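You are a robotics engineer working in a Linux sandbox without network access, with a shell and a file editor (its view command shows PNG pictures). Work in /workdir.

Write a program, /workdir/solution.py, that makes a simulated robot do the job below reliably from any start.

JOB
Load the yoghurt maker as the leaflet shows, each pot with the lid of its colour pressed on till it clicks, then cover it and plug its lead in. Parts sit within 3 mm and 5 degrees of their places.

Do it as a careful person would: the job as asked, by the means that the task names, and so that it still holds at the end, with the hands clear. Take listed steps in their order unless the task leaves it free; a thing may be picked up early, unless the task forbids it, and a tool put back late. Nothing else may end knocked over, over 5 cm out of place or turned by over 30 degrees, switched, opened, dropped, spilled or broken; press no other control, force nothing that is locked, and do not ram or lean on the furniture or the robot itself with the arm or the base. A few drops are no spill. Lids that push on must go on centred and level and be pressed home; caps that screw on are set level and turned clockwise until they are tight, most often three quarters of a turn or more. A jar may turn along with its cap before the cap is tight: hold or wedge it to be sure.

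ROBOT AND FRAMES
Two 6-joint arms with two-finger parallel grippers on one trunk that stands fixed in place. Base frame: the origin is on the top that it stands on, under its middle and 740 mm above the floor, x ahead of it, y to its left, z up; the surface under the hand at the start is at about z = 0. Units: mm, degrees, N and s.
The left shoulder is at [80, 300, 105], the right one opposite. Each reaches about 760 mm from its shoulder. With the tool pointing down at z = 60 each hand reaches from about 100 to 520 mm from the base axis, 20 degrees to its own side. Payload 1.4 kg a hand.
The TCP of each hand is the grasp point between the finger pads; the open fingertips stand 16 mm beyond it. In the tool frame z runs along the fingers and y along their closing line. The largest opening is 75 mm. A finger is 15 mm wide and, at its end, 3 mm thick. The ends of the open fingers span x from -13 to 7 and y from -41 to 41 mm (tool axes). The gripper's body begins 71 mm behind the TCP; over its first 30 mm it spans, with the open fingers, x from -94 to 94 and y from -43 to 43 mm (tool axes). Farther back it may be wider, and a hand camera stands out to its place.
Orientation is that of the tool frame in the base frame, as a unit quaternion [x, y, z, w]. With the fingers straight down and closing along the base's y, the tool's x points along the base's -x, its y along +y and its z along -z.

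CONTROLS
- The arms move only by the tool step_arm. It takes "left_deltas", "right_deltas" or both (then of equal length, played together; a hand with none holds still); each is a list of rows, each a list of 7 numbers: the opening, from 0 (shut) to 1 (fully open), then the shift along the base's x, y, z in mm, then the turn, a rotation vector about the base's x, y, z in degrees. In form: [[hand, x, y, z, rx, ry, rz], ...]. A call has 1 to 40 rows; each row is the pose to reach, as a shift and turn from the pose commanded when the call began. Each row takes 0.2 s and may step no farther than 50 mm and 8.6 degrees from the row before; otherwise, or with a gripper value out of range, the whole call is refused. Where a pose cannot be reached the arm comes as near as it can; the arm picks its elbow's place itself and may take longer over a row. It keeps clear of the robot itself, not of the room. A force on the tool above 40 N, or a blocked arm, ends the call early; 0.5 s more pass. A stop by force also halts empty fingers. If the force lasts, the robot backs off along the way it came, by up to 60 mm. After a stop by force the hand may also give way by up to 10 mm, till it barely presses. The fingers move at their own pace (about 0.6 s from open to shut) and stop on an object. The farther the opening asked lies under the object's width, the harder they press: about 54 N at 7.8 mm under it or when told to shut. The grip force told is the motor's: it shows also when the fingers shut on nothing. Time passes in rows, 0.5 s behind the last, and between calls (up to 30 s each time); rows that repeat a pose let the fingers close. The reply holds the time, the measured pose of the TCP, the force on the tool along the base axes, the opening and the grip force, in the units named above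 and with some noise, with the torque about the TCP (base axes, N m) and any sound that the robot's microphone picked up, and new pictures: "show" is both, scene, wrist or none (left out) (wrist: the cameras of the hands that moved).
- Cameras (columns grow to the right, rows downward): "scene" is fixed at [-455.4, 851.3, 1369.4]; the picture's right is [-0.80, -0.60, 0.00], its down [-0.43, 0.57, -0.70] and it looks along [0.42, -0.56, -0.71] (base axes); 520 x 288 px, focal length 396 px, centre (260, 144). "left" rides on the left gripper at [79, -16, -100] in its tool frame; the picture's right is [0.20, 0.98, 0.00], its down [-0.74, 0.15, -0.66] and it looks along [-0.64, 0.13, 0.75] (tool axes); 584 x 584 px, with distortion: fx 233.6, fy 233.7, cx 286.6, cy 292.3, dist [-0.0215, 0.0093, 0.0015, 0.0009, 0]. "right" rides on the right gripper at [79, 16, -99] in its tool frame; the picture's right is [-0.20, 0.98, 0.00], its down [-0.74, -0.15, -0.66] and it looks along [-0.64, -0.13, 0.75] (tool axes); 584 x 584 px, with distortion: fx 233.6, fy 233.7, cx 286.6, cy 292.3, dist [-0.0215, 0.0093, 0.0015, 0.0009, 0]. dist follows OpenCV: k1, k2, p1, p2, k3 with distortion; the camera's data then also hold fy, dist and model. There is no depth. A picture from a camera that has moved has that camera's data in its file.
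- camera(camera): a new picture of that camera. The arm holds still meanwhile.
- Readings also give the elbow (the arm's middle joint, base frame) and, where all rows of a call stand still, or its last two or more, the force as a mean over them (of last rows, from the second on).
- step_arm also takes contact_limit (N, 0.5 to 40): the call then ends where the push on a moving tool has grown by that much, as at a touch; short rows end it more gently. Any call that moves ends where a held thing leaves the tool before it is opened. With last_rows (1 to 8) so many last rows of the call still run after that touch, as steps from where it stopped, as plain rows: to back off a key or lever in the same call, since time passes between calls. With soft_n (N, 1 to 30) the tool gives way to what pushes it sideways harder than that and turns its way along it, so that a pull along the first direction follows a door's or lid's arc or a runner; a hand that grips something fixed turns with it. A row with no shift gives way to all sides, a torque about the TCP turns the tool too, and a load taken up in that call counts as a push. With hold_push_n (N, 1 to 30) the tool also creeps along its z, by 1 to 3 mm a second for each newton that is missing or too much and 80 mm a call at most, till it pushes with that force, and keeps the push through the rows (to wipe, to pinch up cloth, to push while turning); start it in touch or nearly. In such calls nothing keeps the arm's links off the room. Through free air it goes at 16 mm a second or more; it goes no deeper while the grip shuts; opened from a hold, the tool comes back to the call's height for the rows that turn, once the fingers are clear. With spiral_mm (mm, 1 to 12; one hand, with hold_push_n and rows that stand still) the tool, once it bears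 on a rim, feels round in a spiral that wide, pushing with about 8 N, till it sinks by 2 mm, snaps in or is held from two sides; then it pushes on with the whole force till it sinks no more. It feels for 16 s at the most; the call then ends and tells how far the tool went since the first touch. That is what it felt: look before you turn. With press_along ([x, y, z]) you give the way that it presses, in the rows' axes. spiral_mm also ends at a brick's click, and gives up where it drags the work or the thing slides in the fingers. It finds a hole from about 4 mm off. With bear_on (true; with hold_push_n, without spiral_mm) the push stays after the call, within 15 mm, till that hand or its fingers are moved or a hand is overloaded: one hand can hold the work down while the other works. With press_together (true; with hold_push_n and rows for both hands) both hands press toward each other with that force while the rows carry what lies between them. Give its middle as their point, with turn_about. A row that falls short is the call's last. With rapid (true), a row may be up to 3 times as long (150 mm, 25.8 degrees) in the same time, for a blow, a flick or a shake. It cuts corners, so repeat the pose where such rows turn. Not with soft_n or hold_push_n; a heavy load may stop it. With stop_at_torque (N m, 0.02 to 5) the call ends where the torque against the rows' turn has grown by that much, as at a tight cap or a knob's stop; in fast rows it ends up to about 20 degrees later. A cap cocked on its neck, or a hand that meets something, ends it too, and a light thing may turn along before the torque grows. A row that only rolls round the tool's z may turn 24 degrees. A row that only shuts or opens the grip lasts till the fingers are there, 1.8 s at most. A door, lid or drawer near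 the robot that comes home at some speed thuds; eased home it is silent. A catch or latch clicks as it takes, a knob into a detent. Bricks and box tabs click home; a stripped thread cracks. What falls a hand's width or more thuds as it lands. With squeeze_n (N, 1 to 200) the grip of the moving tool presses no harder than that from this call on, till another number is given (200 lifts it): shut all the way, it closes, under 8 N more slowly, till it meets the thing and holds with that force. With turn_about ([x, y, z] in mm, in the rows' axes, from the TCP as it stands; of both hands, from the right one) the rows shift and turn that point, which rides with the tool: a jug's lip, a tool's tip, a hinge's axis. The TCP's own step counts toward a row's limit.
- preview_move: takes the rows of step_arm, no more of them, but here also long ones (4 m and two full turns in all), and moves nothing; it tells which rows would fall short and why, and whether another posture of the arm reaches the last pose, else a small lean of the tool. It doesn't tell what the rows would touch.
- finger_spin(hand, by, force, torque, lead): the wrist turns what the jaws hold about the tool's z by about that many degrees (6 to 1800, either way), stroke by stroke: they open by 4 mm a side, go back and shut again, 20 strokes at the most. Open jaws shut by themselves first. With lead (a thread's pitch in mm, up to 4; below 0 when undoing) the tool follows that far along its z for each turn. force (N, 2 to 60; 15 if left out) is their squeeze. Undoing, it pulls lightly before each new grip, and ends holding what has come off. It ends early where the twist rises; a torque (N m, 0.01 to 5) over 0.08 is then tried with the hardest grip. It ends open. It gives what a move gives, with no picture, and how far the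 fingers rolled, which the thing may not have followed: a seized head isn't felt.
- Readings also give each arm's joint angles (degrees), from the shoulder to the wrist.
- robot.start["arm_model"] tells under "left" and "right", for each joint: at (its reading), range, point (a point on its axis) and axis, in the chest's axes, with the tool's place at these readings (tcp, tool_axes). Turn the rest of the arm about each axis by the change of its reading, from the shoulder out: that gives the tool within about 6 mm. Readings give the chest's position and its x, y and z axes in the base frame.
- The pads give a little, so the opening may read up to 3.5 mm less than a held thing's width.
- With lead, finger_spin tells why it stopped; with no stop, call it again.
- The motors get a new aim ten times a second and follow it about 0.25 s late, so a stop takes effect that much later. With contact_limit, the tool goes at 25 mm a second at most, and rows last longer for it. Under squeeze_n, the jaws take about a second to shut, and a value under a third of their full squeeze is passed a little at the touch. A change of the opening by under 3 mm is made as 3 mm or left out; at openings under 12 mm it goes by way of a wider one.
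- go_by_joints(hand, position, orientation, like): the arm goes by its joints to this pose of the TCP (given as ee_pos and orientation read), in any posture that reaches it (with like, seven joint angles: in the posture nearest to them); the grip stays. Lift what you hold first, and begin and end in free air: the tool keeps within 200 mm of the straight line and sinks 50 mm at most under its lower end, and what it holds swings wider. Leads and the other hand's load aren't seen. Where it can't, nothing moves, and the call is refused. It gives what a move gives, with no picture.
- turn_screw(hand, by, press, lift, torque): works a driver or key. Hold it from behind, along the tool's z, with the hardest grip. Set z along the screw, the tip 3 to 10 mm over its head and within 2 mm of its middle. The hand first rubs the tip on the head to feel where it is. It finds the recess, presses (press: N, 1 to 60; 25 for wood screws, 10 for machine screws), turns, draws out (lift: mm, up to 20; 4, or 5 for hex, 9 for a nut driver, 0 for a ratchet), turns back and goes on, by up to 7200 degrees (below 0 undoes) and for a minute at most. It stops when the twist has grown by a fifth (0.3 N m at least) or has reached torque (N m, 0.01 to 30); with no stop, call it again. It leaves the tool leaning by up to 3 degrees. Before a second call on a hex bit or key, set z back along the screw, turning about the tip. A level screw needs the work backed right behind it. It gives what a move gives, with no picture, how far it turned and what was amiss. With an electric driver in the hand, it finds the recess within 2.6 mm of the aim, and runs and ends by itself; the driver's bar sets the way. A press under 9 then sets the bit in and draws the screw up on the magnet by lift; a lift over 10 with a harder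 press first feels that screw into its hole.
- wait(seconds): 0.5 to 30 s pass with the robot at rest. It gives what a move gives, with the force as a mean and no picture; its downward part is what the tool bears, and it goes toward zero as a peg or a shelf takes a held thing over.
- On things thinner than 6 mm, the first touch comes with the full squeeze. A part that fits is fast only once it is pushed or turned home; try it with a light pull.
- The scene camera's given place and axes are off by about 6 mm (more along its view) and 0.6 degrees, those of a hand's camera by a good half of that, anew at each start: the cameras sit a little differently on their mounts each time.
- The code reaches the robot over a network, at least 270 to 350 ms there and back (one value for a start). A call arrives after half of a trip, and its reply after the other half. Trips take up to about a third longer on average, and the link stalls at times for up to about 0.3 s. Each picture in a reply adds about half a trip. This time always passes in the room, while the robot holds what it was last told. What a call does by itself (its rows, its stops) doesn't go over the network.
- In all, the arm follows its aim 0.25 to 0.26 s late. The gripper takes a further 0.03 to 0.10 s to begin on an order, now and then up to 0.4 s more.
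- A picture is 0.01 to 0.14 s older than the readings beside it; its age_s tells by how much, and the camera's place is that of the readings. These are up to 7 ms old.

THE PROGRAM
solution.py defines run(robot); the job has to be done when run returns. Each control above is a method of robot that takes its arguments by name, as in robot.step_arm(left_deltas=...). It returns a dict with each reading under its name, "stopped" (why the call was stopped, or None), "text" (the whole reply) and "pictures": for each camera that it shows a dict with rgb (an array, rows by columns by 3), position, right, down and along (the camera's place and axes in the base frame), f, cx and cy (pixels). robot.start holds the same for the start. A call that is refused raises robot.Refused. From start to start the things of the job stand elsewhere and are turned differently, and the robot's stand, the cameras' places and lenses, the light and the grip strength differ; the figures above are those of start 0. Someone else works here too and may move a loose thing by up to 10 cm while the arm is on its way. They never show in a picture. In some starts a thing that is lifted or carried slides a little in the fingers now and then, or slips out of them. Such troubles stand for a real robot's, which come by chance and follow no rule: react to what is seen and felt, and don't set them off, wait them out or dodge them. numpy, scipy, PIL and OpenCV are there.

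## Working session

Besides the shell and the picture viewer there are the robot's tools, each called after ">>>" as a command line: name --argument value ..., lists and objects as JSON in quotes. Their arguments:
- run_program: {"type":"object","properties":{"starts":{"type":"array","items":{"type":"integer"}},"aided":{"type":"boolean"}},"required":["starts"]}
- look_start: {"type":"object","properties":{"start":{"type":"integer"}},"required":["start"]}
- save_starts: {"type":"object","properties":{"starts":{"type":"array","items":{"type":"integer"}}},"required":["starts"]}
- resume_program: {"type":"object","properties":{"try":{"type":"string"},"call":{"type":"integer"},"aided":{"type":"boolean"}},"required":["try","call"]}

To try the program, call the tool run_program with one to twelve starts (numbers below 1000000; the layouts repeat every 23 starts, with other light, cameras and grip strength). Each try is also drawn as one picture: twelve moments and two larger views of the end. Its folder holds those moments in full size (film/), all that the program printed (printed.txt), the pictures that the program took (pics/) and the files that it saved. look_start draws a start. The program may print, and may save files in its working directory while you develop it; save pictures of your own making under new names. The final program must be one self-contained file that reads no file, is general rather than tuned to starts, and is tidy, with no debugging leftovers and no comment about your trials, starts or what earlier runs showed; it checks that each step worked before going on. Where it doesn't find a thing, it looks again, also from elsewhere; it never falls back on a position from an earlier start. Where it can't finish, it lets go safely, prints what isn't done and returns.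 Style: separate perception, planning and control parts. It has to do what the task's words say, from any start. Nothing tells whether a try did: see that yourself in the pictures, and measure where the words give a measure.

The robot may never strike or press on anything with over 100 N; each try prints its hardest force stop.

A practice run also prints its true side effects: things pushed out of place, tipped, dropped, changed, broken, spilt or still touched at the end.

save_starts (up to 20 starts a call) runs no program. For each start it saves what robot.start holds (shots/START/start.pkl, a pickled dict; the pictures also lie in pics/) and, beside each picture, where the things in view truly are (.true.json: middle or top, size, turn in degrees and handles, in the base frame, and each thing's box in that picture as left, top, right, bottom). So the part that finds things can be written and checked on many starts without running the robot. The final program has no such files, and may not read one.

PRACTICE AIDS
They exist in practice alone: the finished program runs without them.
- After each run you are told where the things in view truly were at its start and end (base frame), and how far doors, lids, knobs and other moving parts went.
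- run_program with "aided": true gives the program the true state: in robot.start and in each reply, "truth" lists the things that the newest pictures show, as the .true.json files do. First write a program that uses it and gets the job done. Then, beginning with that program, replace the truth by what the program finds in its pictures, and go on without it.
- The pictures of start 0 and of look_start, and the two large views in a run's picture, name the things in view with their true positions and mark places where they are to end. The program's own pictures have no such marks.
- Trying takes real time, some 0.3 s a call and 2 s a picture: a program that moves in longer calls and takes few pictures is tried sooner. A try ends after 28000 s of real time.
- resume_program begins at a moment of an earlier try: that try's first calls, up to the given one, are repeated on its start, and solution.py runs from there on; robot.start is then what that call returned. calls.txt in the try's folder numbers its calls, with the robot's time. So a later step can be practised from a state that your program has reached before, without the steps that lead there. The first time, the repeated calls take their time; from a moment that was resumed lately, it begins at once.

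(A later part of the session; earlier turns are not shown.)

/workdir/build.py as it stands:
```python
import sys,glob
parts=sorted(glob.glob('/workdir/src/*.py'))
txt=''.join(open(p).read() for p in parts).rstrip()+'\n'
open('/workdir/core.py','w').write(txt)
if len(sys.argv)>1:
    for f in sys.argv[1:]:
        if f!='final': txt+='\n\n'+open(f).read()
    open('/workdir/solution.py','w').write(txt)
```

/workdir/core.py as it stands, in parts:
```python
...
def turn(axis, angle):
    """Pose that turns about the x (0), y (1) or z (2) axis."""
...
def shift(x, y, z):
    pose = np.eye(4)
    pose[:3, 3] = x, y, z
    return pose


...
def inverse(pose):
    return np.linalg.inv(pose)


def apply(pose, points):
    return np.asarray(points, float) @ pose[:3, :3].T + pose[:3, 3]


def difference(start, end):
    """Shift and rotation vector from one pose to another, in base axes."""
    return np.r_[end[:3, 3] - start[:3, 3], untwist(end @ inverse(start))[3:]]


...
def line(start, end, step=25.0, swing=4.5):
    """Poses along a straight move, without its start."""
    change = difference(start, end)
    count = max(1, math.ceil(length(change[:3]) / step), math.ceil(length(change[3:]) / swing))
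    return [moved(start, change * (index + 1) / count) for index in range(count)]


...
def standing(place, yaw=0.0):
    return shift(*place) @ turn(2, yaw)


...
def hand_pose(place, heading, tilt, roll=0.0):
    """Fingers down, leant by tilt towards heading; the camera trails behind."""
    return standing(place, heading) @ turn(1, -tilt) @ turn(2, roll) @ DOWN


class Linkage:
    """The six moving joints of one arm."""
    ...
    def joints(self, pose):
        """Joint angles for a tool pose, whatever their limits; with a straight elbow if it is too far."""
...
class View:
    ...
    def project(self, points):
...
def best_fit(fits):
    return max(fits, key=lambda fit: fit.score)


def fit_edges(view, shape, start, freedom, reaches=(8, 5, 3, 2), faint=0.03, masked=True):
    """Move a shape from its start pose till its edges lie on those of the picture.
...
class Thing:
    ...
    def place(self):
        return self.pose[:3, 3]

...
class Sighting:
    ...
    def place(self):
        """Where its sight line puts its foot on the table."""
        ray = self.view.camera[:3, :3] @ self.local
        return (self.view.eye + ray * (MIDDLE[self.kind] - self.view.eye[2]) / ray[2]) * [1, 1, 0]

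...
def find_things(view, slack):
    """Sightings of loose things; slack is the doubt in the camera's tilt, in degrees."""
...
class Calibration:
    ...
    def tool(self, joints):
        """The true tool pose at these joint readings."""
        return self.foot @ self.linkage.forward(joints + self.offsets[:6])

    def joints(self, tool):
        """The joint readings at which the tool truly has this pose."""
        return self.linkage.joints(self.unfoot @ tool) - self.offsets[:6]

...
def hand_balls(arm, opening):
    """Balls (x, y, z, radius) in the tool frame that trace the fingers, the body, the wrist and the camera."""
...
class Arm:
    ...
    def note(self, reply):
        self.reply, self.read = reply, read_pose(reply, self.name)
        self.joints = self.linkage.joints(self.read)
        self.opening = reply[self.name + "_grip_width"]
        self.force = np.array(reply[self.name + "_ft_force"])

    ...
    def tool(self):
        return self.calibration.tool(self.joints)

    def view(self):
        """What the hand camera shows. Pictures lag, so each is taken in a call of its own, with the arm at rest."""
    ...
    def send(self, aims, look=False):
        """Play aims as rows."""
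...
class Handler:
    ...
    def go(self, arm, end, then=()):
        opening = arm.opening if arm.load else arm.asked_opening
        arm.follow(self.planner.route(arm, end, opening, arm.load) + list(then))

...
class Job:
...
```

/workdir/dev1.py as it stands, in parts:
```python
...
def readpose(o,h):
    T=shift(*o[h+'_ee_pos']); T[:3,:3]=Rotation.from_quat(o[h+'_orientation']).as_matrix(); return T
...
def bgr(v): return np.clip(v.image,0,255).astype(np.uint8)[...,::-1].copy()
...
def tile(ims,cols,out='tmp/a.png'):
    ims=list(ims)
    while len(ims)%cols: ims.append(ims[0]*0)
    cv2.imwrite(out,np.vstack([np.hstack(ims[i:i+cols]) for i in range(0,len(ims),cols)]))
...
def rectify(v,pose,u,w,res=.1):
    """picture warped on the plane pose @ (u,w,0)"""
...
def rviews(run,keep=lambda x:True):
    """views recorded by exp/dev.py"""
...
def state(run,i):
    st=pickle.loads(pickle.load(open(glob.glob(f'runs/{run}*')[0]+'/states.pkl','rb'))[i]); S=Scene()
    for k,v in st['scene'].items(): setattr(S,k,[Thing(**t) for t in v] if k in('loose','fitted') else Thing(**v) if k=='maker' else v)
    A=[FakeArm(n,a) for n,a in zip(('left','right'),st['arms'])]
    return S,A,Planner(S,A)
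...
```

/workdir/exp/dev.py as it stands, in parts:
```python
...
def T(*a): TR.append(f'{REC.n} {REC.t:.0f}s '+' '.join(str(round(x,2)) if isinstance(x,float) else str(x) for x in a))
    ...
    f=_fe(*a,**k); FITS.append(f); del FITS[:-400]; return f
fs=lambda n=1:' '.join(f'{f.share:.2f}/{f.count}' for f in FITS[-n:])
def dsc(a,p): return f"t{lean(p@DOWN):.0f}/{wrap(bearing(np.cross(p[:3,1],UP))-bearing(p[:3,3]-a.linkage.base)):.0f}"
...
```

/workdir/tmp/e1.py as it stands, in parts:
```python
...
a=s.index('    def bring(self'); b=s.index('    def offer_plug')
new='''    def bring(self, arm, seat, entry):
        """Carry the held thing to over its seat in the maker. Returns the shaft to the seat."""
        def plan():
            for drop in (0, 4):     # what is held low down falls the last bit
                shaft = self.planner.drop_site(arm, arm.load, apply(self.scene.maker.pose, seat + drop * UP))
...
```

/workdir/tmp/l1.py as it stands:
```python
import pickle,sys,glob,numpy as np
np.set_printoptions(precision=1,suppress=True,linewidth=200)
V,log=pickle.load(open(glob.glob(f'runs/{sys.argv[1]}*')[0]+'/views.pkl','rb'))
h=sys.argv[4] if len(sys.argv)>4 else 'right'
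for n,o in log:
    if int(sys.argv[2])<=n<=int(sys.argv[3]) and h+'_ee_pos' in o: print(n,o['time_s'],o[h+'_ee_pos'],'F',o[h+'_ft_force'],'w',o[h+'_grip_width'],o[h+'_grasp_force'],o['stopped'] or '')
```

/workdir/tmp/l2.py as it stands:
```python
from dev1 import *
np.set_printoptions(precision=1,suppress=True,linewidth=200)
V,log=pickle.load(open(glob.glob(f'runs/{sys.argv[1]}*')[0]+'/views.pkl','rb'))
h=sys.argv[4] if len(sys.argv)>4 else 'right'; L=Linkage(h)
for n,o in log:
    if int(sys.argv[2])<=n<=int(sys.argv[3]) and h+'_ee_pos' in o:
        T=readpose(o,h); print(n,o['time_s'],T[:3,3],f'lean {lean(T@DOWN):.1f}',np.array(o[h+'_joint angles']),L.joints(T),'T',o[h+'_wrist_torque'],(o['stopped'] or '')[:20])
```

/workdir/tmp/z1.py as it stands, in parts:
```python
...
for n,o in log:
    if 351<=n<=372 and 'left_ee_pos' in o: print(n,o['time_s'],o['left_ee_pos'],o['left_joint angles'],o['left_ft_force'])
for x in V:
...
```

```bash
cd /workdir && grep -m1 survey\ \\[ runs/035_start13/trace.txt | cut -c1-330; cat > tmp/q4.py <<'EOF'
from dev1 import *
ns=(325,328,333,335,337,343,348,352,355,363,366)
V=rviews('035_start13',keep=lambda x:x['n'] in ns)
ims=[]
for n in ns:
    v=V[n]
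    print(n,v.picture.get('age_s'),[(o.kind,o.colour,o.place.round(0),round(o.error,1)) for o in find_things(v,0.7) if o.kind=='lid'])
    if n in (325,333,343,352): ims.append(cv2.resize(bgr(v)[::-1,::-1],(480,480)))
tile(ims,2)
EOF
./py tmp/q4.py
```

```text
24 59s survey [402.5 174.4   0. ] [array([ 0.5, -0.5, -0.5, -3.9,  0.8,  1.8, -7.6,  1.4, -0.3,  0.3, -0.1]), array([-0.3,  0.2, -0.1, -1. , -1.1,  3.4,  7.6, -1.4,  0.5, -0.1, -0.4])] yli1.1@482,490 yli0.5@727,527 pli2.0@293,394 pli1.0@535,403 pli0.8@666,618 wli0.8@665,421 gco0.5@806,317 ppo1.3@534,56 ppo1.5@222,77 wpo1.6@120,-
325 0.11 [('lid', 'purple', array([639., 588.,   0.]), np.float64(6.9)), ('lid', 'white', array([640., 416.,   0.]), np.float64(3.7))]
328 0.106 [('lid', 'yellow', array([782., 574.,   0.]), np.float64(9.5)), ('lid', 'purple', array([555., 424.,   0.]), np.float64(2.3)), ('lid', 'purple', array([705., 673.,   0.]), np.float64(12.2))]
333 0.086 [('lid', 'yellow', array([741., 542.,   0.]), np.float64(6.2)), ('lid', 'purple', array([677., 633.,   0.]), np.float64(7.5))]
335 0.108 [('lid', 'yellow', array([740., 539.,   0.]), np.float64(6.5)), ('lid', 'purple', array([676., 629.,   0.]), np.float64(7.1))]
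337 0.088 [('lid', 'yellow', array([724., 530.,   0.]), np.float64(12.7)), ('lid', 'purple', array([534., 404.,   0.]), np.float64(6.4)), ('lid', 'white', array([664., 423.,   0.]), np.float64(9.3))]
343 0.116 [('lid', 'yellow', array([765., 554.,   0.]), np.float64(6.2)), ('lid', 'purple', array([696., 650.,   0.]), np.float64(7.6))]
348 0.103 [('lid', 'yellow', array([744., 546.,   0.]), np.float64(7.1)), ('lid', 'purple', array([676., 638.,   0.]), np.float64(8.7))]
352 0.103 [('lid', 'yellow', array([753., 547.,   0.]), np.float64(6.2)), ('lid', 'purple', array([686., 640.,   0.]), np.float64(7.5))]
355 0.086 []
363 0.088 [('lid', 'yellow', array([749., 541.,   0.]), np.float64(5.7)), ('lid', 'purple', array([683., 634.,   0.]), np.float64(6.0))]
366 0.108 [('lid', 'yellow', array([764., 547.,   0.]), np.float64(6.6)), ('lid', 'purple', array([695., 646.,   0.]), np.float64(7.1))]
```

View /workdir/tmp/a.png

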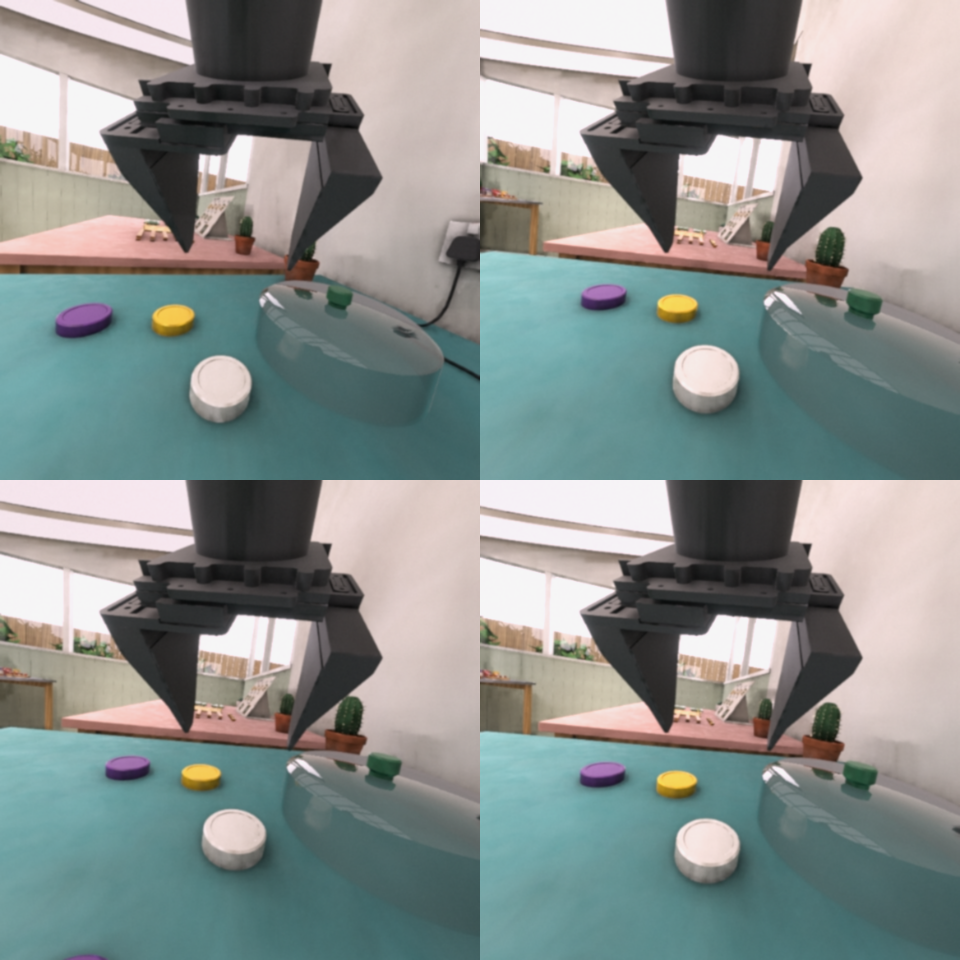

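```bash
cd /workdir && cat > tmp/q5.py <<'EOF'
from dev1 import *
np.set_printoptions(precision=1,suppress=True,linewidth=200)
ns=(325,328,333,335,343,348,352,363,366)
V=rviews('035_start13',keep=lambda x:x['n'] in ns)
_,log=pickle.load(open('runs/035_start13/views.pkl','rb')); log=dict(log); L=Linkage('left')
parts=[Thing('lid',c,standing(p)) for c,p in (('white',(647,422,0)),('purple',(646,613,0)),('yellow',(706,527,0)),('purple',(520,403,0)))]
for n in ns:
    v=V[n]; C=standing((647,422,0)); ps=[replace(p,pose=inverse(C)@p.pose) for p in parts]
    fits=[fit_edges(v,partial(stack_edges,ps),shift(x,0,z)@C,[8,8,8,2,2,2],(20,14,10,6,4,3,2,2)) for x in (-20,-10,0,10,20,30) for z in(-15,0,15)]
    f=best_fit(fits); E=C@inverse(f.pose); true=E@v.tool; R=readpose(log[n],'left')
    print(n,f'{f.share:.2f}/{f.count}','true-model',difference(v.tool,true),'true-read',difference(R,true),'q read',np.array(log[n]['left_joint angles'])[[1,3,4]],'q true',L.joints(true)[1:4])
EOF
./py tmp/q5.py; grep -h "blocked" runs/0[23]*/trace.txt | wc -l;  grep -l "blocked" runs/0[23]*/trace.txt; for r in runs/035*; do echo $r $(grep drift $r/trace.txt | awk '$4>2.0' | wc -l) $(grep drift $r/trace.txt | wc -l); done
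```

```text
325 0.96/133 true-model [-12.3  -0.1  14.1   0.4  -2.5   0.3] true-read [-3.9 -0.2 30.8  1.2 -7.5  1.8] q read [57.  25.8 62.7] q true [42.6 48.4 46.9]
328 0.99/138 true-model [-29.8  -3.8 -11.3  -0.2   1.    0.5] true-read [-19.   -3.5   3.9   0.8  -4.2   1.9] q read [67.6 24.  60.1] q true [50.4 57.  40.2]
333 0.98/137 true-model [-18.7  -0.1  -6.8  -0.6   1.1   0.4] true-read [-10.4  -1.   11.3   0.   -4.3   1.7] q read [54.2 33.4 54.5] q true [43.4 52.2 42.4]
335 0.96/137 true-model [-14.4  -1.6  -7.6  -0.3   1.2   0.3] true-read [-7.2 -1.8 10.4  0.4 -3.9  1.7] q read [32.3 59.1 48.2] q true [26.4 67.7 41.5]
343 0.99/142 true-model [-29.3  -2.1 -13.6  -0.4   1.2   0.4] true-read [-21.   -2.9   4.2   0.3  -4.1   1.8] q read [62.2 18.6 62.3] q true [42.8 55.6 40.9]
348 0.95/137 true-model [-17.   -2.9  -6.7  -0.1   1.2   0.4] true-read [-8.  -2.9 11.8  0.6 -3.8  1.7] q read [58.3 39.1 43.9] q true [49.3 55.  33.1]
352 0.99/137 true-model [-24.7  -0.9 -10.8  -0.3   1.    0.4] true-read [-16.4  -1.8   7.2   0.3  -4.4   1.8] q read [58.1 26.  58.2] q true [42.9 54.1 41.4]
363 0.97/130 true-model [-21.4  -2.6 -10.   -0.2   0.9   0.1] true-read [-13.5  -2.1   6.7   0.8  -3.8   1.5] q read [56.4 27.1 61.6] q true [42.4 52.8 45.7]
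366 0.97/128 true-model [-26.3  -3.  -10.4  -0.1   0.9   0.4] true-read [-17.4  -2.2   6.4   0.9  -3.7   1.8] q read [64.4 25.4 56. ] q true [48.4 55.6 37.6]
4
runs/028_start33/trace.txt
runs/035_start13/trace.txt
runs/035_start11 2 46
runs/035_start13 9 66
runs/035_start14 8 108
runs/035_start16 3 48
runs/035_start17 3 57
runs/035_start18 2 54
runs/035_start19 0 50
runs/035_start21 9 94
runs/035_start38 0 46
```

```bash
cd /workdir && for r in 028_start7 028_start9 035_start13 035_start21; do echo $r; grep -A3 "plan . drag" runs/$r/trace.txt | grep -E "confirm|lookout|drag" | cut -c1-120 | head -8; done; W=170 ./trc 035_start13 480 560 | grep -v "drift\| maker" | head -40
```

```text
028_start7
028_start9
514 937s plan 1 drag left yellow lid [687.7 586.7   0. ] t45/90 [578.6 536.9   0. ] 12.5
518 951s  confirm yellow lid True [678.9 579.6   6.1] 0.96/44 (array([678., 576.,   0.]), 0)
518 951s plan 1 drag left yellow lid [678.9 579.6   6.1] t45/90 [579.4 534.7   6.1] 12.5
521 956s  confirm yellow lid True [675.9 577.1   6.7] 1.00/38 (array([678., 576.,   0.]), 0)
530 970s lookout [593.9 541.1   6.7]
532 977s plan 1 drag left yellow lid [686.3 581.9   0. ] t45/90 [579.8 534.    0. ] 12.5
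534 986s  confirm yellow lid True [679.3 579.1   5.5] 0.91/42 (array([679., 577.,   0.]), 0)
534 986s plan 1 drag left yellow lid [679.3 579.1   5.5] t45/90 [579.7 534.2   5.5] 12.5
035_start13
477 826s plan 1 drag left purple lid [682.7 633.5   0. ] t52/90 [576.9 576.9   0. ] 13.2
481 839s  confirm purple lid True [667.  617.2   7.1] 0.96/44 (array([646., 613.,   0.]), 0)
481 839s plan 1 drag left purple lid [667.  617.2   7.1] t45/90 [565.2 564.    7.1] 12.6
485 845s  confirm purple lid True [667.8 616.6   5.3] 1.00/37 (array([650., 615.,   0.]), 0)
494 859s lookout [580.6 571.9   5.3]
496 866s plan 1 drag left purple lid [677. 620.   0.] t45/90 [570.4 564.7   0. ] 12.9
499 875s  confirm purple lid True [672.9 619.7   6.6] 0.93/43 (array([652., 615.,   0.]), 0)
499 875s plan 1 drag left purple lid [672.9 619.7   6.6] t45/90 [566.5 564.2   6.6] 12.8
035_start21
541 919s plan 1 drag left yellow lid [770.5 521.7   0. ] t58/90 [655.9 485.9   0. ] 14.1
545 932s  confirm yellow lid True [758.5 511.5   9.4] 1.00/46 (array([756., 509.,   0.]), 0)
545 932s plan 1 drag left yellow lid [758.5 511.5   9.4] t58/90 [643.6 476.7   9.4] 13.8
548 936s  confirm yellow lid True [757.  510.6   7.9] 1.00/46 (array([756., 509.,   0.]), 0)
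557 950s lookout [660.6 481.8   7.9]
559 957s plan 1 drag left yellow lid [733.1 503.6   0. ] t45/90 [618.2 468.8   0. ] 13.11
562 966s  confirm yellow lid True [726.6 500.1   7.2] 0.98/45 (array([725., 498.,   0.]), 0)
562 966s plan 1 drag left yellow lid [726.6 500.1   7.2] t45/90 [611.7 465.6   7.2] 12.9
481 839s  confirm purple lid True [667.  617.2   7.1] 0.96/44 ([646., 613.,   0.]), 0)
481 839s plan 1 drag left purple lid [667.  617.2   7.1] t45/90 [565.2 564.    7.1] 12.6
485 845s  confirm purple lid True [667.8 616.6   5.3] 1.00/37 ([650., 615.,   0.]), 0)
494 859s lookout [580.6 571.9   5.3]
496 866s plan 1 drag left purple lid [677. 620.   0.] t45/90 [570.4 564.7   0. ] 12.9
499 875s  confirm purple lid True [672.9 619.7   6.6] 0.93/43 ([652., 615.,   0.]), 0)
499 875s plan 1 drag left purple lid [672.9 619.7   6.6] t45/90 [566.5 564.2   6.6] 12.8
502 880s  confirm purple lid True [670.2 617.7   5.3] 0.95/35 ([652., 615.,   0.]), 0)
512 894s lookout [582.1 572.2   5.3]
514 901s plan 1 fit left purple lid [618.6 587.2   0. ] t40/0 [478.5 156.   76.8] 7.06
516 905s  confirm purple lid True [614.2 584.7   7.4] 1.00/47 ([595., 583.,   0.]), 180)
516 905s plan 1 fit left purple lid [614.2 584.7   7.4] t40/0 [478.5 156.   76.8] 6.65
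519 909s  confirm purple lid True [614.6 585.8   7.8] 0.98/47 ([595., 583.,   0.]), 180)
525 917s  sink 0.07 off [-0.3 -0.4] F [-0.3  0.2  0.1]
530 924s  load [5.7 0.2 6.3] pitch 28.96 lean 12.16 [608.5 582.   68.4] 0.46/17 0.62/21 w 54.2 ([589., 580.,  52.]), 179)
532 931s  load [ 2.9  0.2 12.3] pitch 39.46 lean 8.85 [483.2 155.3 112.3] 0.44/15 0.92/34 w 54.2 ([473., 155., 108.]), 171)
534 935s  load [ 2.2  0.2 12.6] pitch 39.66 lean 0.36 [481.  157.  103.9] 0.81/30 0.84/32 w 54.2 ([468., 157., 100.]), 180)
536 938s  load [ 0.6 -0.  13.1] pitch 39.84 lean 0.36 [481.  156.5  96.6] 0.76/28 0.82/31 w 54.2 ([467., 158.,  93.]), 180)
541 945s  sink 10.73 off [ 4.1 -0.9] F [-2.9  3.3 14.6]
542 947s   bear 0 [ 3.8 -0.9 13.2 -0.4 -1.4  0.4] [ 0.  -1.2 -0.3] False
544 949s  load [ 0.5 -0.2 13.2] pitch 41.43 lean 2.17 [476.8 157.8  99.8] 0.84/32 0.87/33 w 54.2 ([463., 159.,  96.]), 177)
554 962s  sink 8.64 off [ 5.  -2.1] F [-3.   1.9 16. ]
555 965s   bear 0 [ 5.9  0.  12.4 -0.4 -1.3 -0.1] [-1.1  1.  -0.8] False
557 967s  load [ 0.1 -0.3 13. ] pitch 42.79 lean 2.03 [477.2 156.3  99.8] 0.87/33 0.92/35 w 54.2 ([463., 158.,  97.]), 177)
560 972s  load [-0.1 -0.3 13.1] pitch 43.03 lean 0.96 [480.2 157.4  99.2] 0.87/33 0.92/35 w 54.2 ([465., 157.,  96.]), 178)
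```

```bash
cd /workdir && cat > tmp/q6.py <<'EOF'
import pickle,re,numpy as np,glob
np.set_printoptions(precision=1,suppress=True,linewidth=200)
import cv2
im=np.full((600,1200,3),255,np.uint8); cols=[(0,0,255),(0,160,0),(255,0,0),(0,160,255),(200,0,200),(0,0,0)]
for i,run in enumerate(('028_start7','028_start9','035_start13','035_start14','035_start21','028_start33')):
    V,log=pickle.load(open(f'runs/{run}/views.pkl','rb')); log=dict(log); arm={x['n']:x['arm'] for x in V}
    for l in open(f'runs/{run}/trace.txt'):
        m=re.match(r'(\d+) \d+s  confirm .*(lid|cover) True \[(.*?)\] .*array\(\[(.*?)\]\), 0\)',l)
        if not m: continue
        n=int(m[1]); h=arm[n]; P=np.array(m[3].split(),float); T=np.array(m[4].split(','),float); q=log[n][h+'_joint angles']
        b=np.array([60,300 if h=='left' else -300,0]); u=(T-b)/np.linalg.norm(T-b); d=P-T
        for k,val in enumerate((d@u,d[2])): cv2.circle(im,(int(600*k+20+q[3]*4),int(350-val*9)),3,cols[i],-1 if m[2]=='lid' else 1)
for k in (0,1):
    for x in range(0,140,20): cv2.putText(im,str(x),(600*k+20+x*4,590),0,.4,(0,0,0))
    for y in range(-20,40,10): cv2.line(im,(600*k+20,350-y*9),(600*k+580,350-y*9),(200,200,200)); cv2.putText(im,str(y),(600*k,350-y*9),0,.4,(0,0,0))
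cv2.imwrite('tmp/a.png',im)
EOF
./py tmp/q6.py
```

```text
(no output)
```

View /workdir/tmp/a.png

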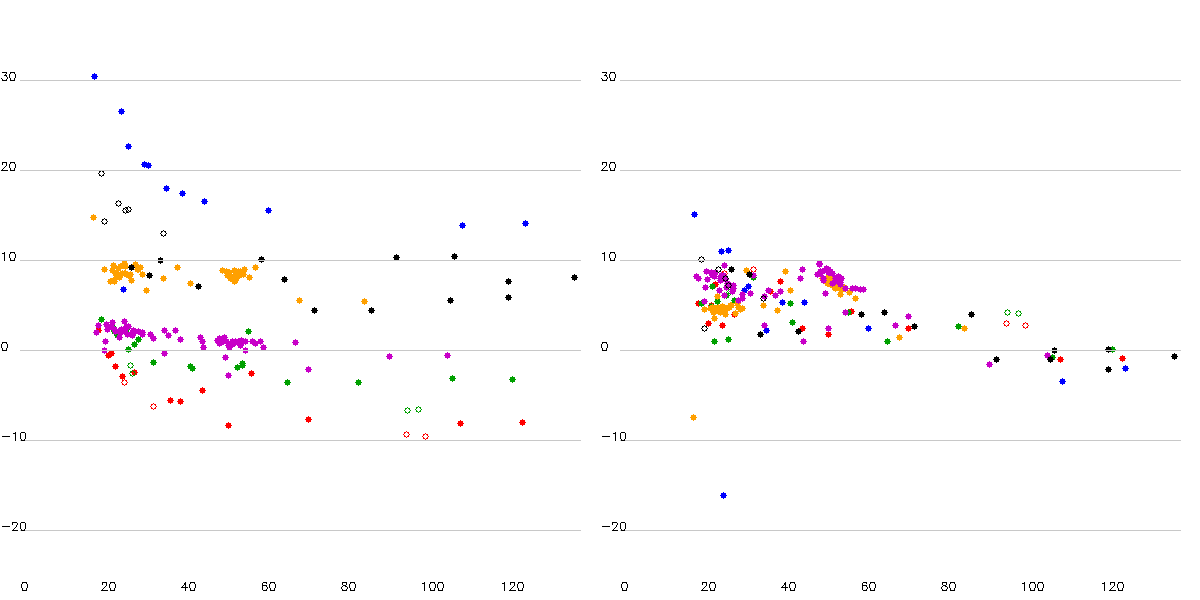

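```bash
cd /workdir && grep -A12 "plan . drag" runs/035_start38/trace.txt | grep -v drift | cut -c1-150 | head -14; python3 - <<'EOF'
import pickle,numpy as np
V,log=pickle.load(open('runs/035_start38/views.pkl','rb')); last=None
for n,o in log:
    for t in o.get('truth') or []:
        if t['name']=='damson yoghurt pot' and abs(t['centre'][0]-295)<15 and abs(t['centre'][1]+263)<12 and t['centre'][2]<70:
            s=(t['centre'],t['tilt'])
            if s!=last: print(n,s)
            last=s
EOF
grep STEP runs/035_start38/trace.txt | cut -c1-50 | tr '\n' ';'
```

```text
507 927s plan 1 drag right yellow lid [ 163.4 -273.9   -1.4] t0/-35 [ 189.5 -243.6   -1.4] 10.0
510 937s  confirm yellow lid True [ 163.3 -272.6   -0.4] 1.00/41 (array([ 162., -271.,    0.]), 0)
516 946s lookout [ 185.6 -248.    -0.4]
517 947s ! right hand out of reach, approached as far as the arm can: row 3 (row 3: joint 4 at its end (1 is at the shoulder); short by 5.0 mm and 0.0
518 948s ! right hand out of reach, approached as far as the arm can: row 1 (row 1: joint 4 at its end (1 is at the shoulder); short by 30.0 mm and 4.
519 950s ! right hand out of reach, approached as far as the arm can: row 1 (row 1: joint 4 at its end (1 is at the shoulder); short by 11.0 mm and 4.
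521 953s plan 1 stage left yellow lid [ 159.5 -269.8    0. ] t40/-45 [180.   0.   0.] 8.66
526 981s  confirm yellow lid True [ 150.3 -270.2    4.9] 1.00/46 (array([ 159., -269.,    0.]), 0)
526 981s plan 1 stage left yellow lid [ 150.3 -270.2    4.9] t45/-61 [180.   0.   0.] 10.99
529 991s  confirm yellow lid True [ 151.  -269.5    6.3] 0.93/43 (array([ 159., -269.,    0.]), 0)
534 998s  sink -0.19 off [0.1 0.9] F [ 2.1 -3.5  0.8]
96 ([292.0, -264.0, 65.0], 1)
97 ([291.0, -264.0, 62.0], 1)
98 ([292.0, -264.0, 59.0], 1)
99 ([291.0, -264.0, 56.0], 1)
101 ([292.0, -264.0, 56.0], 0)
355 ([291.0, -264.0, 56.0], 0)
356 ([292.0, -264.0, 56.0], 0)
512 ([293.0, -264.0, 56.0], 0)
513 ([294.0, -263.0, 56.0], 0)
515 ([297.0, -262.0, 61.0], 14)
516 ([299.0, -262.0, 63.0], 19)
584 ([299.0, -262.0, 62.0], 19)
0 0s STEP 0 f () cpu1;24 62s STEP 1 face_socket () cpu28;26 97s STEP 2 load_pot ('white', 0) cpu29;67 164s STEP 3 load_pot ('purple', 2) cpu31;104 225s STEP 4 load_pot ('purple', 4) cpu33;143 291s STEP 5 load_pot ('purple', 6) cpu35;183 358s STEP 6 load_pot ('yellow', 1) cpu37;220 420s STEP 7 load_pot ('yellow', 3) cpu39;256 481s STEP 8 load_pot ('yellow', 5) cpu42;297 546s STEP 9 lid_pot ('white', 0) cpu44;330 607s STEP 10 lid_pot ('purple', 2) cpu48;364 669s STEP 11 lid_pot ('purple', 4) cpu57;398 733s STEP 12 lid_pot ('purple', 6) cpu63;433 793s STEP 13 lid_pot ('yellow', 1) cpu66;469 855s STEP 14 lid_pot ('yellow', 3) cpu70;504 917s STEP 15 lid_pot ('yellow', 5) cpu74;592 1108s STEP 16 put_cover_on () cpu99;669 1221s STEP 17 plug_in () cpu101;
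```

```bash
cd /workdir && ./py tmp/l2.py 035_start38 508 520 | cut -c1-170; ./py tmp/l1.py 035_start38 510 517; cat > tmp/q7.py <<'EOF'
from dev1 import *
V=rviews('035_start38',keep=lambda x:x['n'] in (507,510))
tile([cv2.resize(bgr(v)[::-1,::-1],(480,480)) for v in V.values()],2)
EOF
./py tmp/q7.py
```

```text
509 935.9 [ 173.7 -268.2   59.4] lean 2.3 [  5.5 -22.7   0.  138.1  66.7  89.   24.3] [  5.5 -22.7 138.1  66.7  89.1  24.3] T [-0.02, -0.02, 0.03] 
510 937.0 [ 174.2 -268.1   59.2] lean 2.2 [  5.5 -22.7   0.  138.1  66.5  89.   24.3] [  5.4 -22.7 138.1  66.6  89.   24.2] T [-0.01, 0.01, 0.02] 
511 938.6 [ 174.2 -268.1   36.6] lean 2.7 [  5.3 -20.8   0.  142.3  60.8  89.   24.3] [  5.4 -20.6 142.3  60.8  89.   24.4] T [-0.02, -0.05, -0.02] 
512 940.0 [ 176.  -267.5   36.4] lean 2.2 [  5.2 -20.8   0.  142.4  60.3  88.7  24.4] [  5.2 -20.9 142.4  60.3  88.7  24.4] T [-0.02, -0.02, -0.04] 
513 941.3 [ 176.  -267.    33.2] lean 2.2 [  5.2 -20.6   0.  143.   59.4  88.6  24.5] [  5.3 -20.6 143.   59.4  88.7  24.6] T [0.01, -0.11, -0.05] 
514 942.5 [ 175.8 -266.7   32.5] lean 2.4 [  5.3 -20.5   0.  143.1  59.2  88.6  24.5] [  5.3 -20.5 143.1  59.3  88.6  24.5] T [-0.02, 0.0, -0.02] 
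515 944.2 [ 175.2 -249.5   35.8] lean 8.6 [ 13.  -12.8   0.  138.5  62.9  90.5  34.4] [ 12.9 -12.8 138.5  62.9  90.5  34.4] T [0.07, -2.31, -0.78] 
516 945.9 [ 175.4 -248.4   83.6] lean 8.5 [ 13.2 -16.1   0.  129.6  75.   90.4  34.4] [ 13.3 -16.1 129.6  75.   90.4  34.5] T [0.02, -0.01, 0.01] 
517 947.4 [ 178.3 -246.8  136.6] lean 7.6 [ 13.6 -16.9   0.  117.8  86.7  90.4  34.6] [ 13.6 -16.9 117.8  86.7  90.4  34.6] T [0.05, -0.06, 0.0] 
518 948.5 [ 176.3 -247.1  138.5] lean 8.1 [ 13.6 -16.9   0.  117.5  87.4  90.4  34.6] [ 13.7 -16.9 117.5  87.5  90.4  34.7] T [0.02, -0.02, 0.02] 
519 949.6 [ 181.6 -245.6  143.7] lean 6.5 [ 14.4 -16.8   0.  115.8  87.4  90.4  32.5] [ 14.3 -16.7 115.8  87.4  90.3  32.4] T [0.04, -0.04, -0.02] 
520 952.2 [ 231.8 -230.3  184.6] lean 13.0 [ 21.7 -19.2   0.  105.8  80.4  89.   -2.2] [ 21.7 -19.2 105.8  80.4  89.   -2.2] T [-0.07, 0.0, -0.01] 
510 937.0 [174.2, -268.1, 59.2] F [0.5, -1.3, 0.7] w 0.0 41.3 
511 938.6 [174.2, -268.1, 36.6] F [-0.2, 0.5, 1.0] w 0.0 42.4 
512 940.0 [176.0, -267.5, 36.4] F [0.0, -0.6, 0.9] w 0.0 41.5 
513 941.3 [176.0, -267.0, 33.2] F [-0.5, -0.9, 1.2] w 0.0 41.8 
514 942.5 [175.8, -266.7, 32.5] F [2.3, -2.0, 13.6] w 0.0 41.8 
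515 944.2 [175.2, -249.5, 35.8] F [-13.7, -7.3, 13.1] w 0.0 42.0 
516 945.9 [175.4, -248.4, 83.6] F [-0.1, -0.2, -1.7] w 0.0 41.7 
517 947.4 [178.3, -246.8, 136.6] F [-1.2, 0.1, -1.5] w 75.0 0.1 
```

View /workdir/tmp/a.png

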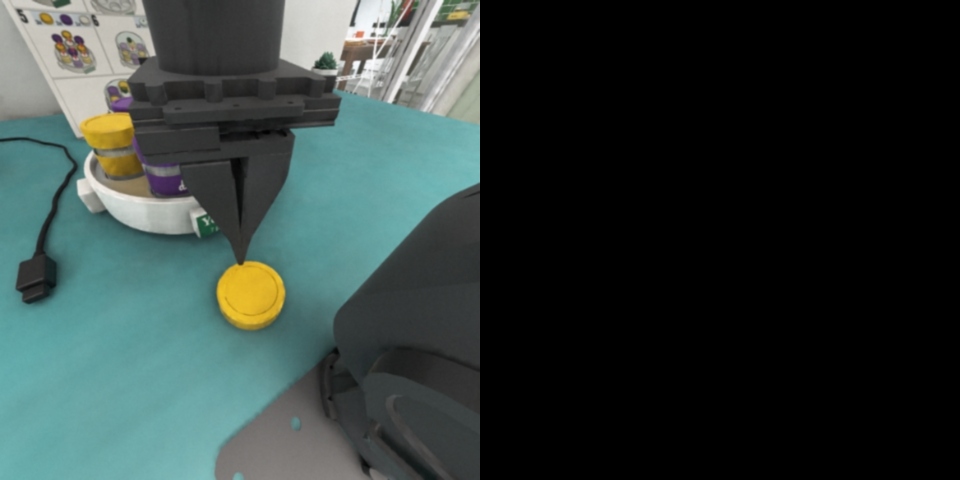

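```bash
cd /workdir; ls runs/035_start38 runs/035_start38/film | head -40; python3 -c "
from PIL import Image; import glob
for f in sorted(glob.glob('runs/035_start38/film/*'))[:2]: print(Image.open(f).size)"
```

```text
runs/035_start38:
calls.txt
film
film.png
pics
printed.txt
solution.py
states.pkl
trace.txt
views.pkl

runs/035_start38/film:
00_0s.png
01_43s.png
02_111s.png
03_160s.png
04_222s.png
05_314s.png
06_481s.png
07_659s.png
08_853s.png
09_998s.png
10_1172s.png
11_1301s.png
(640, 400)
(640, 400)
```

```bash
cd /workdir && cat > exp/h1.py <<'EOF'
def expt(job):
    L,R=job.arms; H=job.handler; ims=[]
    for heading,op in ((0,0),(0,75),(80,0)):
        R.asked_opening=op
        H.go(R,hand_pose((300,-70,175),heading+20,0)); R.send([R.aim]*3)
        if not ims: H.go(L,hand_pose((290,100,200),-65,35))
        L.send([L.aim]*2); v=L.view(); R.note(L.reply)
        im=cv2.resize(np.clip(v.image,0,255).astype(np.uint8)[...,::-1].copy(),None,fx=2,fy=2,interpolation=cv2.INTER_CUBIC)
        cv2.imwrite(f'raw{len(ims)}.png',im)
        for p in v.project(apply(R.tool,hand_balls(R,R.opening)[:,:3])): cv2.circle(im,(int(p[0]*2+.5),int(p[1]*2+.5)),2,(0,0,255),-1)
        ims.append(im[::-1,::-1]); cv2.imwrite(f'ov{len(ims)-1}.png',ims[-1])
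Job.expt=expt
Job.steps=lambda s:[_steps(s)[0],('x',s.expt,())]
Job.attempt=_att; Job.TRIES=1
EOF
EXTRA=exp/h1.py ./mk
```

```text
(no output)
```

>>> run_program --starts '[38]' --aided true

```text
start 38: the program ran to its end; ended at 107 s after 31 calls; force stops 0; side effects: none; picture: runs/036_start38/film.png
truly, at the start (base frame, mm): yoghurt maker middle [352.0, -292.0, 26.0], turned -90.0 degrees; plain yoghurt pot middle [536.0, -409.0, 32.0], turned 123.0 degrees; damson yoghurt pot middle [360.0, -554.0, 32.0], turned -113.0 degrees; quince yoghurt pot middle [459.0, -586.0, 32.0], turned -12.0 degrees; damson yoghurt pot middle [407.0, -703.0, 32.0], turned 42.0 degrees; quince yoghurt pot middle [171.0, -498.0, 32.0], turned 54.0 degrees; damson yoghurt pot middle [251.0, -767.0, 32.0], turned 162.0 degrees; quince yoghurt pot middle [543.0, -516.0, 32.0], turned -117.0 degrees; clear cover middle [521.0, 58.0, 42.0], turned -101.0 degrees; white pot lid middle [165.0, -154.0, 8.0], turned -150.0 degrees; purple pot lid middle [225.0, 130.0, 8.0], turned -27.0 degrees; yellow pot lid middle [162.0, -271.0, 8.0], turned -134.0 degrees; purple pot lid middle [258.0, -30.0, 8.0], turned 155.0 degrees; yellow pot lid middle [438.0, -474.0, 8.0], turned -94.0 degrees; purple pot lid middle [341.0, -12.0, 8.0], turned -88.0 degrees; yellow pot lid middle [338.0, 104.0, 8.0], turned 24.0 degrees
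truly, at the end (base frame, mm): yoghurt maker middle [352.0, -292.0, 26.0], turned -90.0 degrees; plain yoghurt pot middle [536.0, -409.0, 32.0], turned 123.0 degrees; damson yoghurt pot middle [360.0, -554.0, 32.0], turned -113.0 degrees; quince yoghurt pot middle [459.0, -586.0, 32.0], turned -12.0 degrees; damson yoghurt pot middle [407.0, -703.0, 32.0], turned 42.0 degrees; quince yoghurt pot middle [171.0, -498.0, 32.0], turned 54.0 degrees; quince yoghurt pot middle [543.0, -516.0, 32.0], turned -117.0 degrees; clear cover middle [521.0, 58.0, 42.0], turned -101.0 degrees; white pot lid middle [165.0, -154.0, 8.0], turned -150.0 degrees; purple pot lid middle [225.0, 130.0, 8.0], turned -27.0 degrees; yellow pot lid middle [162.0, -271.0, 8.0], turned -134.0 degrees; purple pot lid middle [258.0, -30.0, 8.0], turned 155.0 degrees; yellow pot lid middle [438.0, -474.0, 8.0], turned -94.0 degrees; purple pot lid middle [341.0, -12.0, 8.0], turned -88.0 degrees; yellow pot lid middle [338.0, 104.0, 8.0], turned 24.0 degrees; lead plug middle [277.0, -120.0, 8.0], turned 90.0 degrees
28 expt () the right hand does not get to where it should
Could not x: the right hand does not get to where it should.
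Not done: x.
calls 31 time 107.1 cpu 25
```

```bash
cd /workdir && sed -i 's/hand_pose((300,-70,175),heading+20,0)/hand_pose((300,-70,140),heading+20,15)/; s/((0,0),(0,75),(80,0))/((0,0),(0,75),(60,0))/; s/hand_pose((290,100,200),-65,35)/hand_pose((270,110,210),-65,35)/' exp/h1.py && EXTRA=exp/h1.py ./mk
```

```text
(no output)
```

>>> run_program --starts '[38]' --aided true

```text
start 38: the program ran to its end; ended at 133 s after 39 calls; force stops 0; side effects: none; picture: runs/037_start38/film.png
truly, at the start (base frame, mm): yoghurt maker middle [352.0, -292.0, 26.0], turned -90.0 degrees; plain yoghurt pot middle [536.0, -409.0, 32.0], turned 123.0 degrees; damson yoghurt pot middle [360.0, -554.0, 32.0], turned -113.0 degrees; quince yoghurt pot middle [459.0, -586.0, 32.0], turned -12.0 degrees; damson yoghurt pot middle [407.0, -703.0, 32.0], turned 42.0 degrees; quince yoghurt pot middle [171.0, -498.0, 32.0], turned 54.0 degrees; damson yoghurt pot middle [251.0, -767.0, 32.0], turned 162.0 degrees; quince yoghurt pot middle [543.0, -516.0, 32.0], turned -117.0 degrees; clear cover middle [521.0, 58.0, 42.0], turned -101.0 degrees; white pot lid middle [165.0, -154.0, 8.0], turned -150.0 degrees; purple pot lid middle [225.0, 130.0, 8.0], turned -27.0 degrees; yellow pot lid middle [162.0, -271.0, 8.0], turned -134.0 degrees; purple pot lid middle [258.0, -30.0, 8.0], turned 155.0 degrees; yellow pot lid middle [438.0, -474.0, 8.0], turned -94.0 degrees; purple pot lid middle [341.0, -12.0, 8.0], turned -88.0 degrees; yellow pot lid middle [338.0, 104.0, 8.0], turned 24.0 degrees
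truly, at the end (base frame, mm): yoghurt maker middle [352.0, -292.0, 26.0], turned -90.0 degrees; plain yoghurt pot middle [536.0, -409.0, 32.0], turned 123.0 degrees; damson yoghurt pot middle [360.0, -554.0, 32.0], turned -113.0 degrees; quince yoghurt pot middle [459.0, -586.0, 32.0], turned -12.0 degrees; damson yoghurt pot middle [407.0, -703.0, 32.0], turned 42.0 degrees; quince yoghurt pot middle [171.0, -498.0, 32.0], turned 54.0 degrees; damson yoghurt pot middle [251.0, -767.0, 32.0], turned 162.0 degrees; quince yoghurt pot middle [543.0, -516.0, 32.0], turned -117.0 degrees; clear cover middle [521.0, 58.0, 42.0], turned -101.0 degrees; white pot lid middle [165.0, -154.0, 8.0], turned -150.0 degrees; purple pot lid middle [225.0, 130.0, 8.0], turned -27.0 degrees; yellow pot lid middle [162.0, -271.0, 8.0], turned -134.0 degrees; purple pot lid middle [258.0, -30.0, 8.0], turned 155.0 degrees; yellow pot lid middle [438.0, -474.0, 8.0], turned -94.0 degrees; purple pot lid middle [341.0, -12.0, 8.0], turned -88.0 degrees; yellow pot lid middle [338.0, 104.0, 8.0], turned 24.0 degrees
The maker is loaded, covered and plugged in.
calls 39 time 133.3 cpu 24
```

```bash
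cd /workdir && ls runs/037_start38; ./py -c "
import cv2,numpy as np
cv2.imwrite('tmp/a.png',np.hstack([cv2.resize(cv2.imread(f'runs/037_start38/ov{i}.png'),(700,700),interpolation=cv2.INTER_AREA) for i in (0,1)]))"
```

```text
calls.txt
film
film.png
ov0.png
ov1.png
ov2.png
pics
printed.txt
raw0.png
raw1.png
raw2.png
solution.py
states.pkl
trace.txt
views.pkl
```

View /workdir/tmp/a.png

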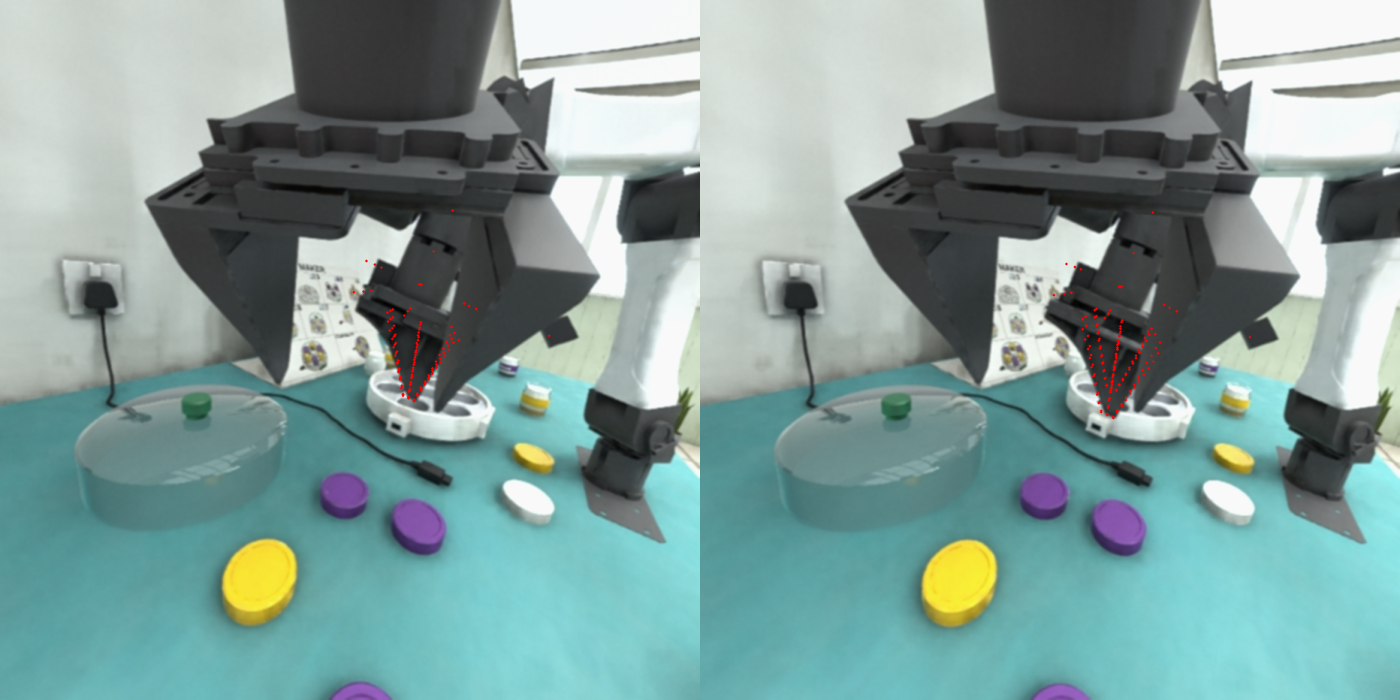

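```bash
cd /workdir && ./py -c "
import cv2,numpy as np
def f(i):
    im=cv2.imread(f'runs/037_start38/ov{i}.png')[330:730,540:840]; im=((im/255)**.5*255).astype(np.uint8); return cv2.resize(im,(480,640),interpolation=cv2.INTER_CUBIC)
cv2.imwrite('tmp/a.png',np.hstack([f(0),f(1)]))"
```

```text
(no output)
```

View /workdir/tmp/a.png

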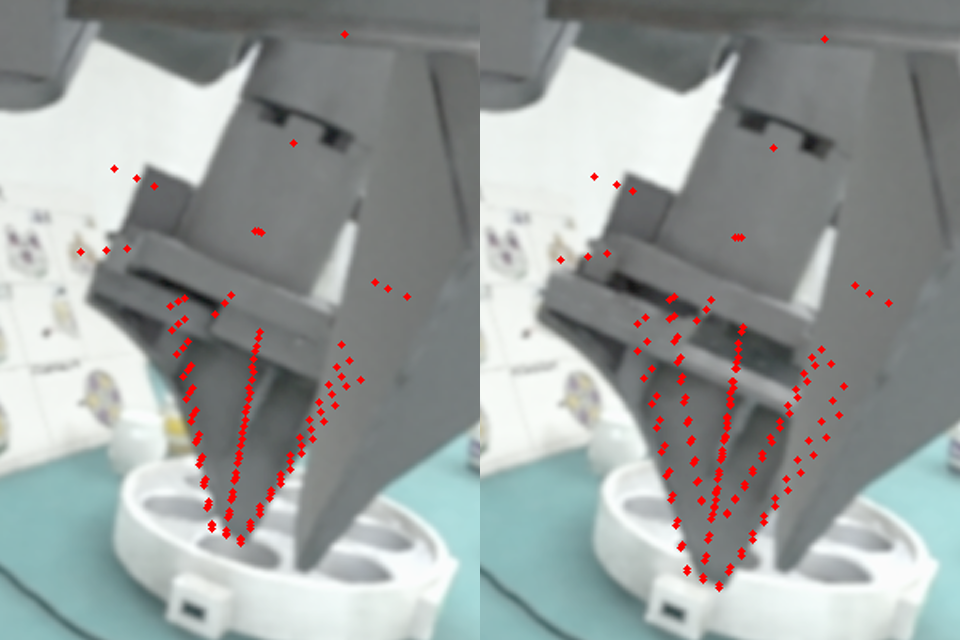

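```bash
cd /workdir && cat > tmp/q8.py <<'EOF'
from dev1 import *
V=rviews('037_start38',keep=lambda x:x['n']>25); _,log=pickle.load(open('runs/037_start38/views.pkl','rb')); log=dict(log)
S,A,P=state('035_start38',2); R=A[1]; ims=[]
for v in list(V.values())[:2]:
    o=log[v.n]; T=R.calibration.tool(R.linkage.joints(readpose(o,'right'))); w=o['right_grip_width']
    side=np.sign(apply(inverse(T),v.eye)[1]); print(v.n,w,apply(inverse(T),v.eye))
    pose=T@shift(0,side*(w/2+12),0)@turn(0,-90)   # (u,w)->(x,-z)
    ims.append(rectify(v,pose,(-110,30),(-25,120),res=.22))
cv2.imwrite('tmp/a.png',np.hstack(ims))
EOF
./py tmp/q8.py
```

```text
29 0.0 [ -33.15  301.68 -102.24]
33 75.0 [ -35.51  300.95 -104.08]
```

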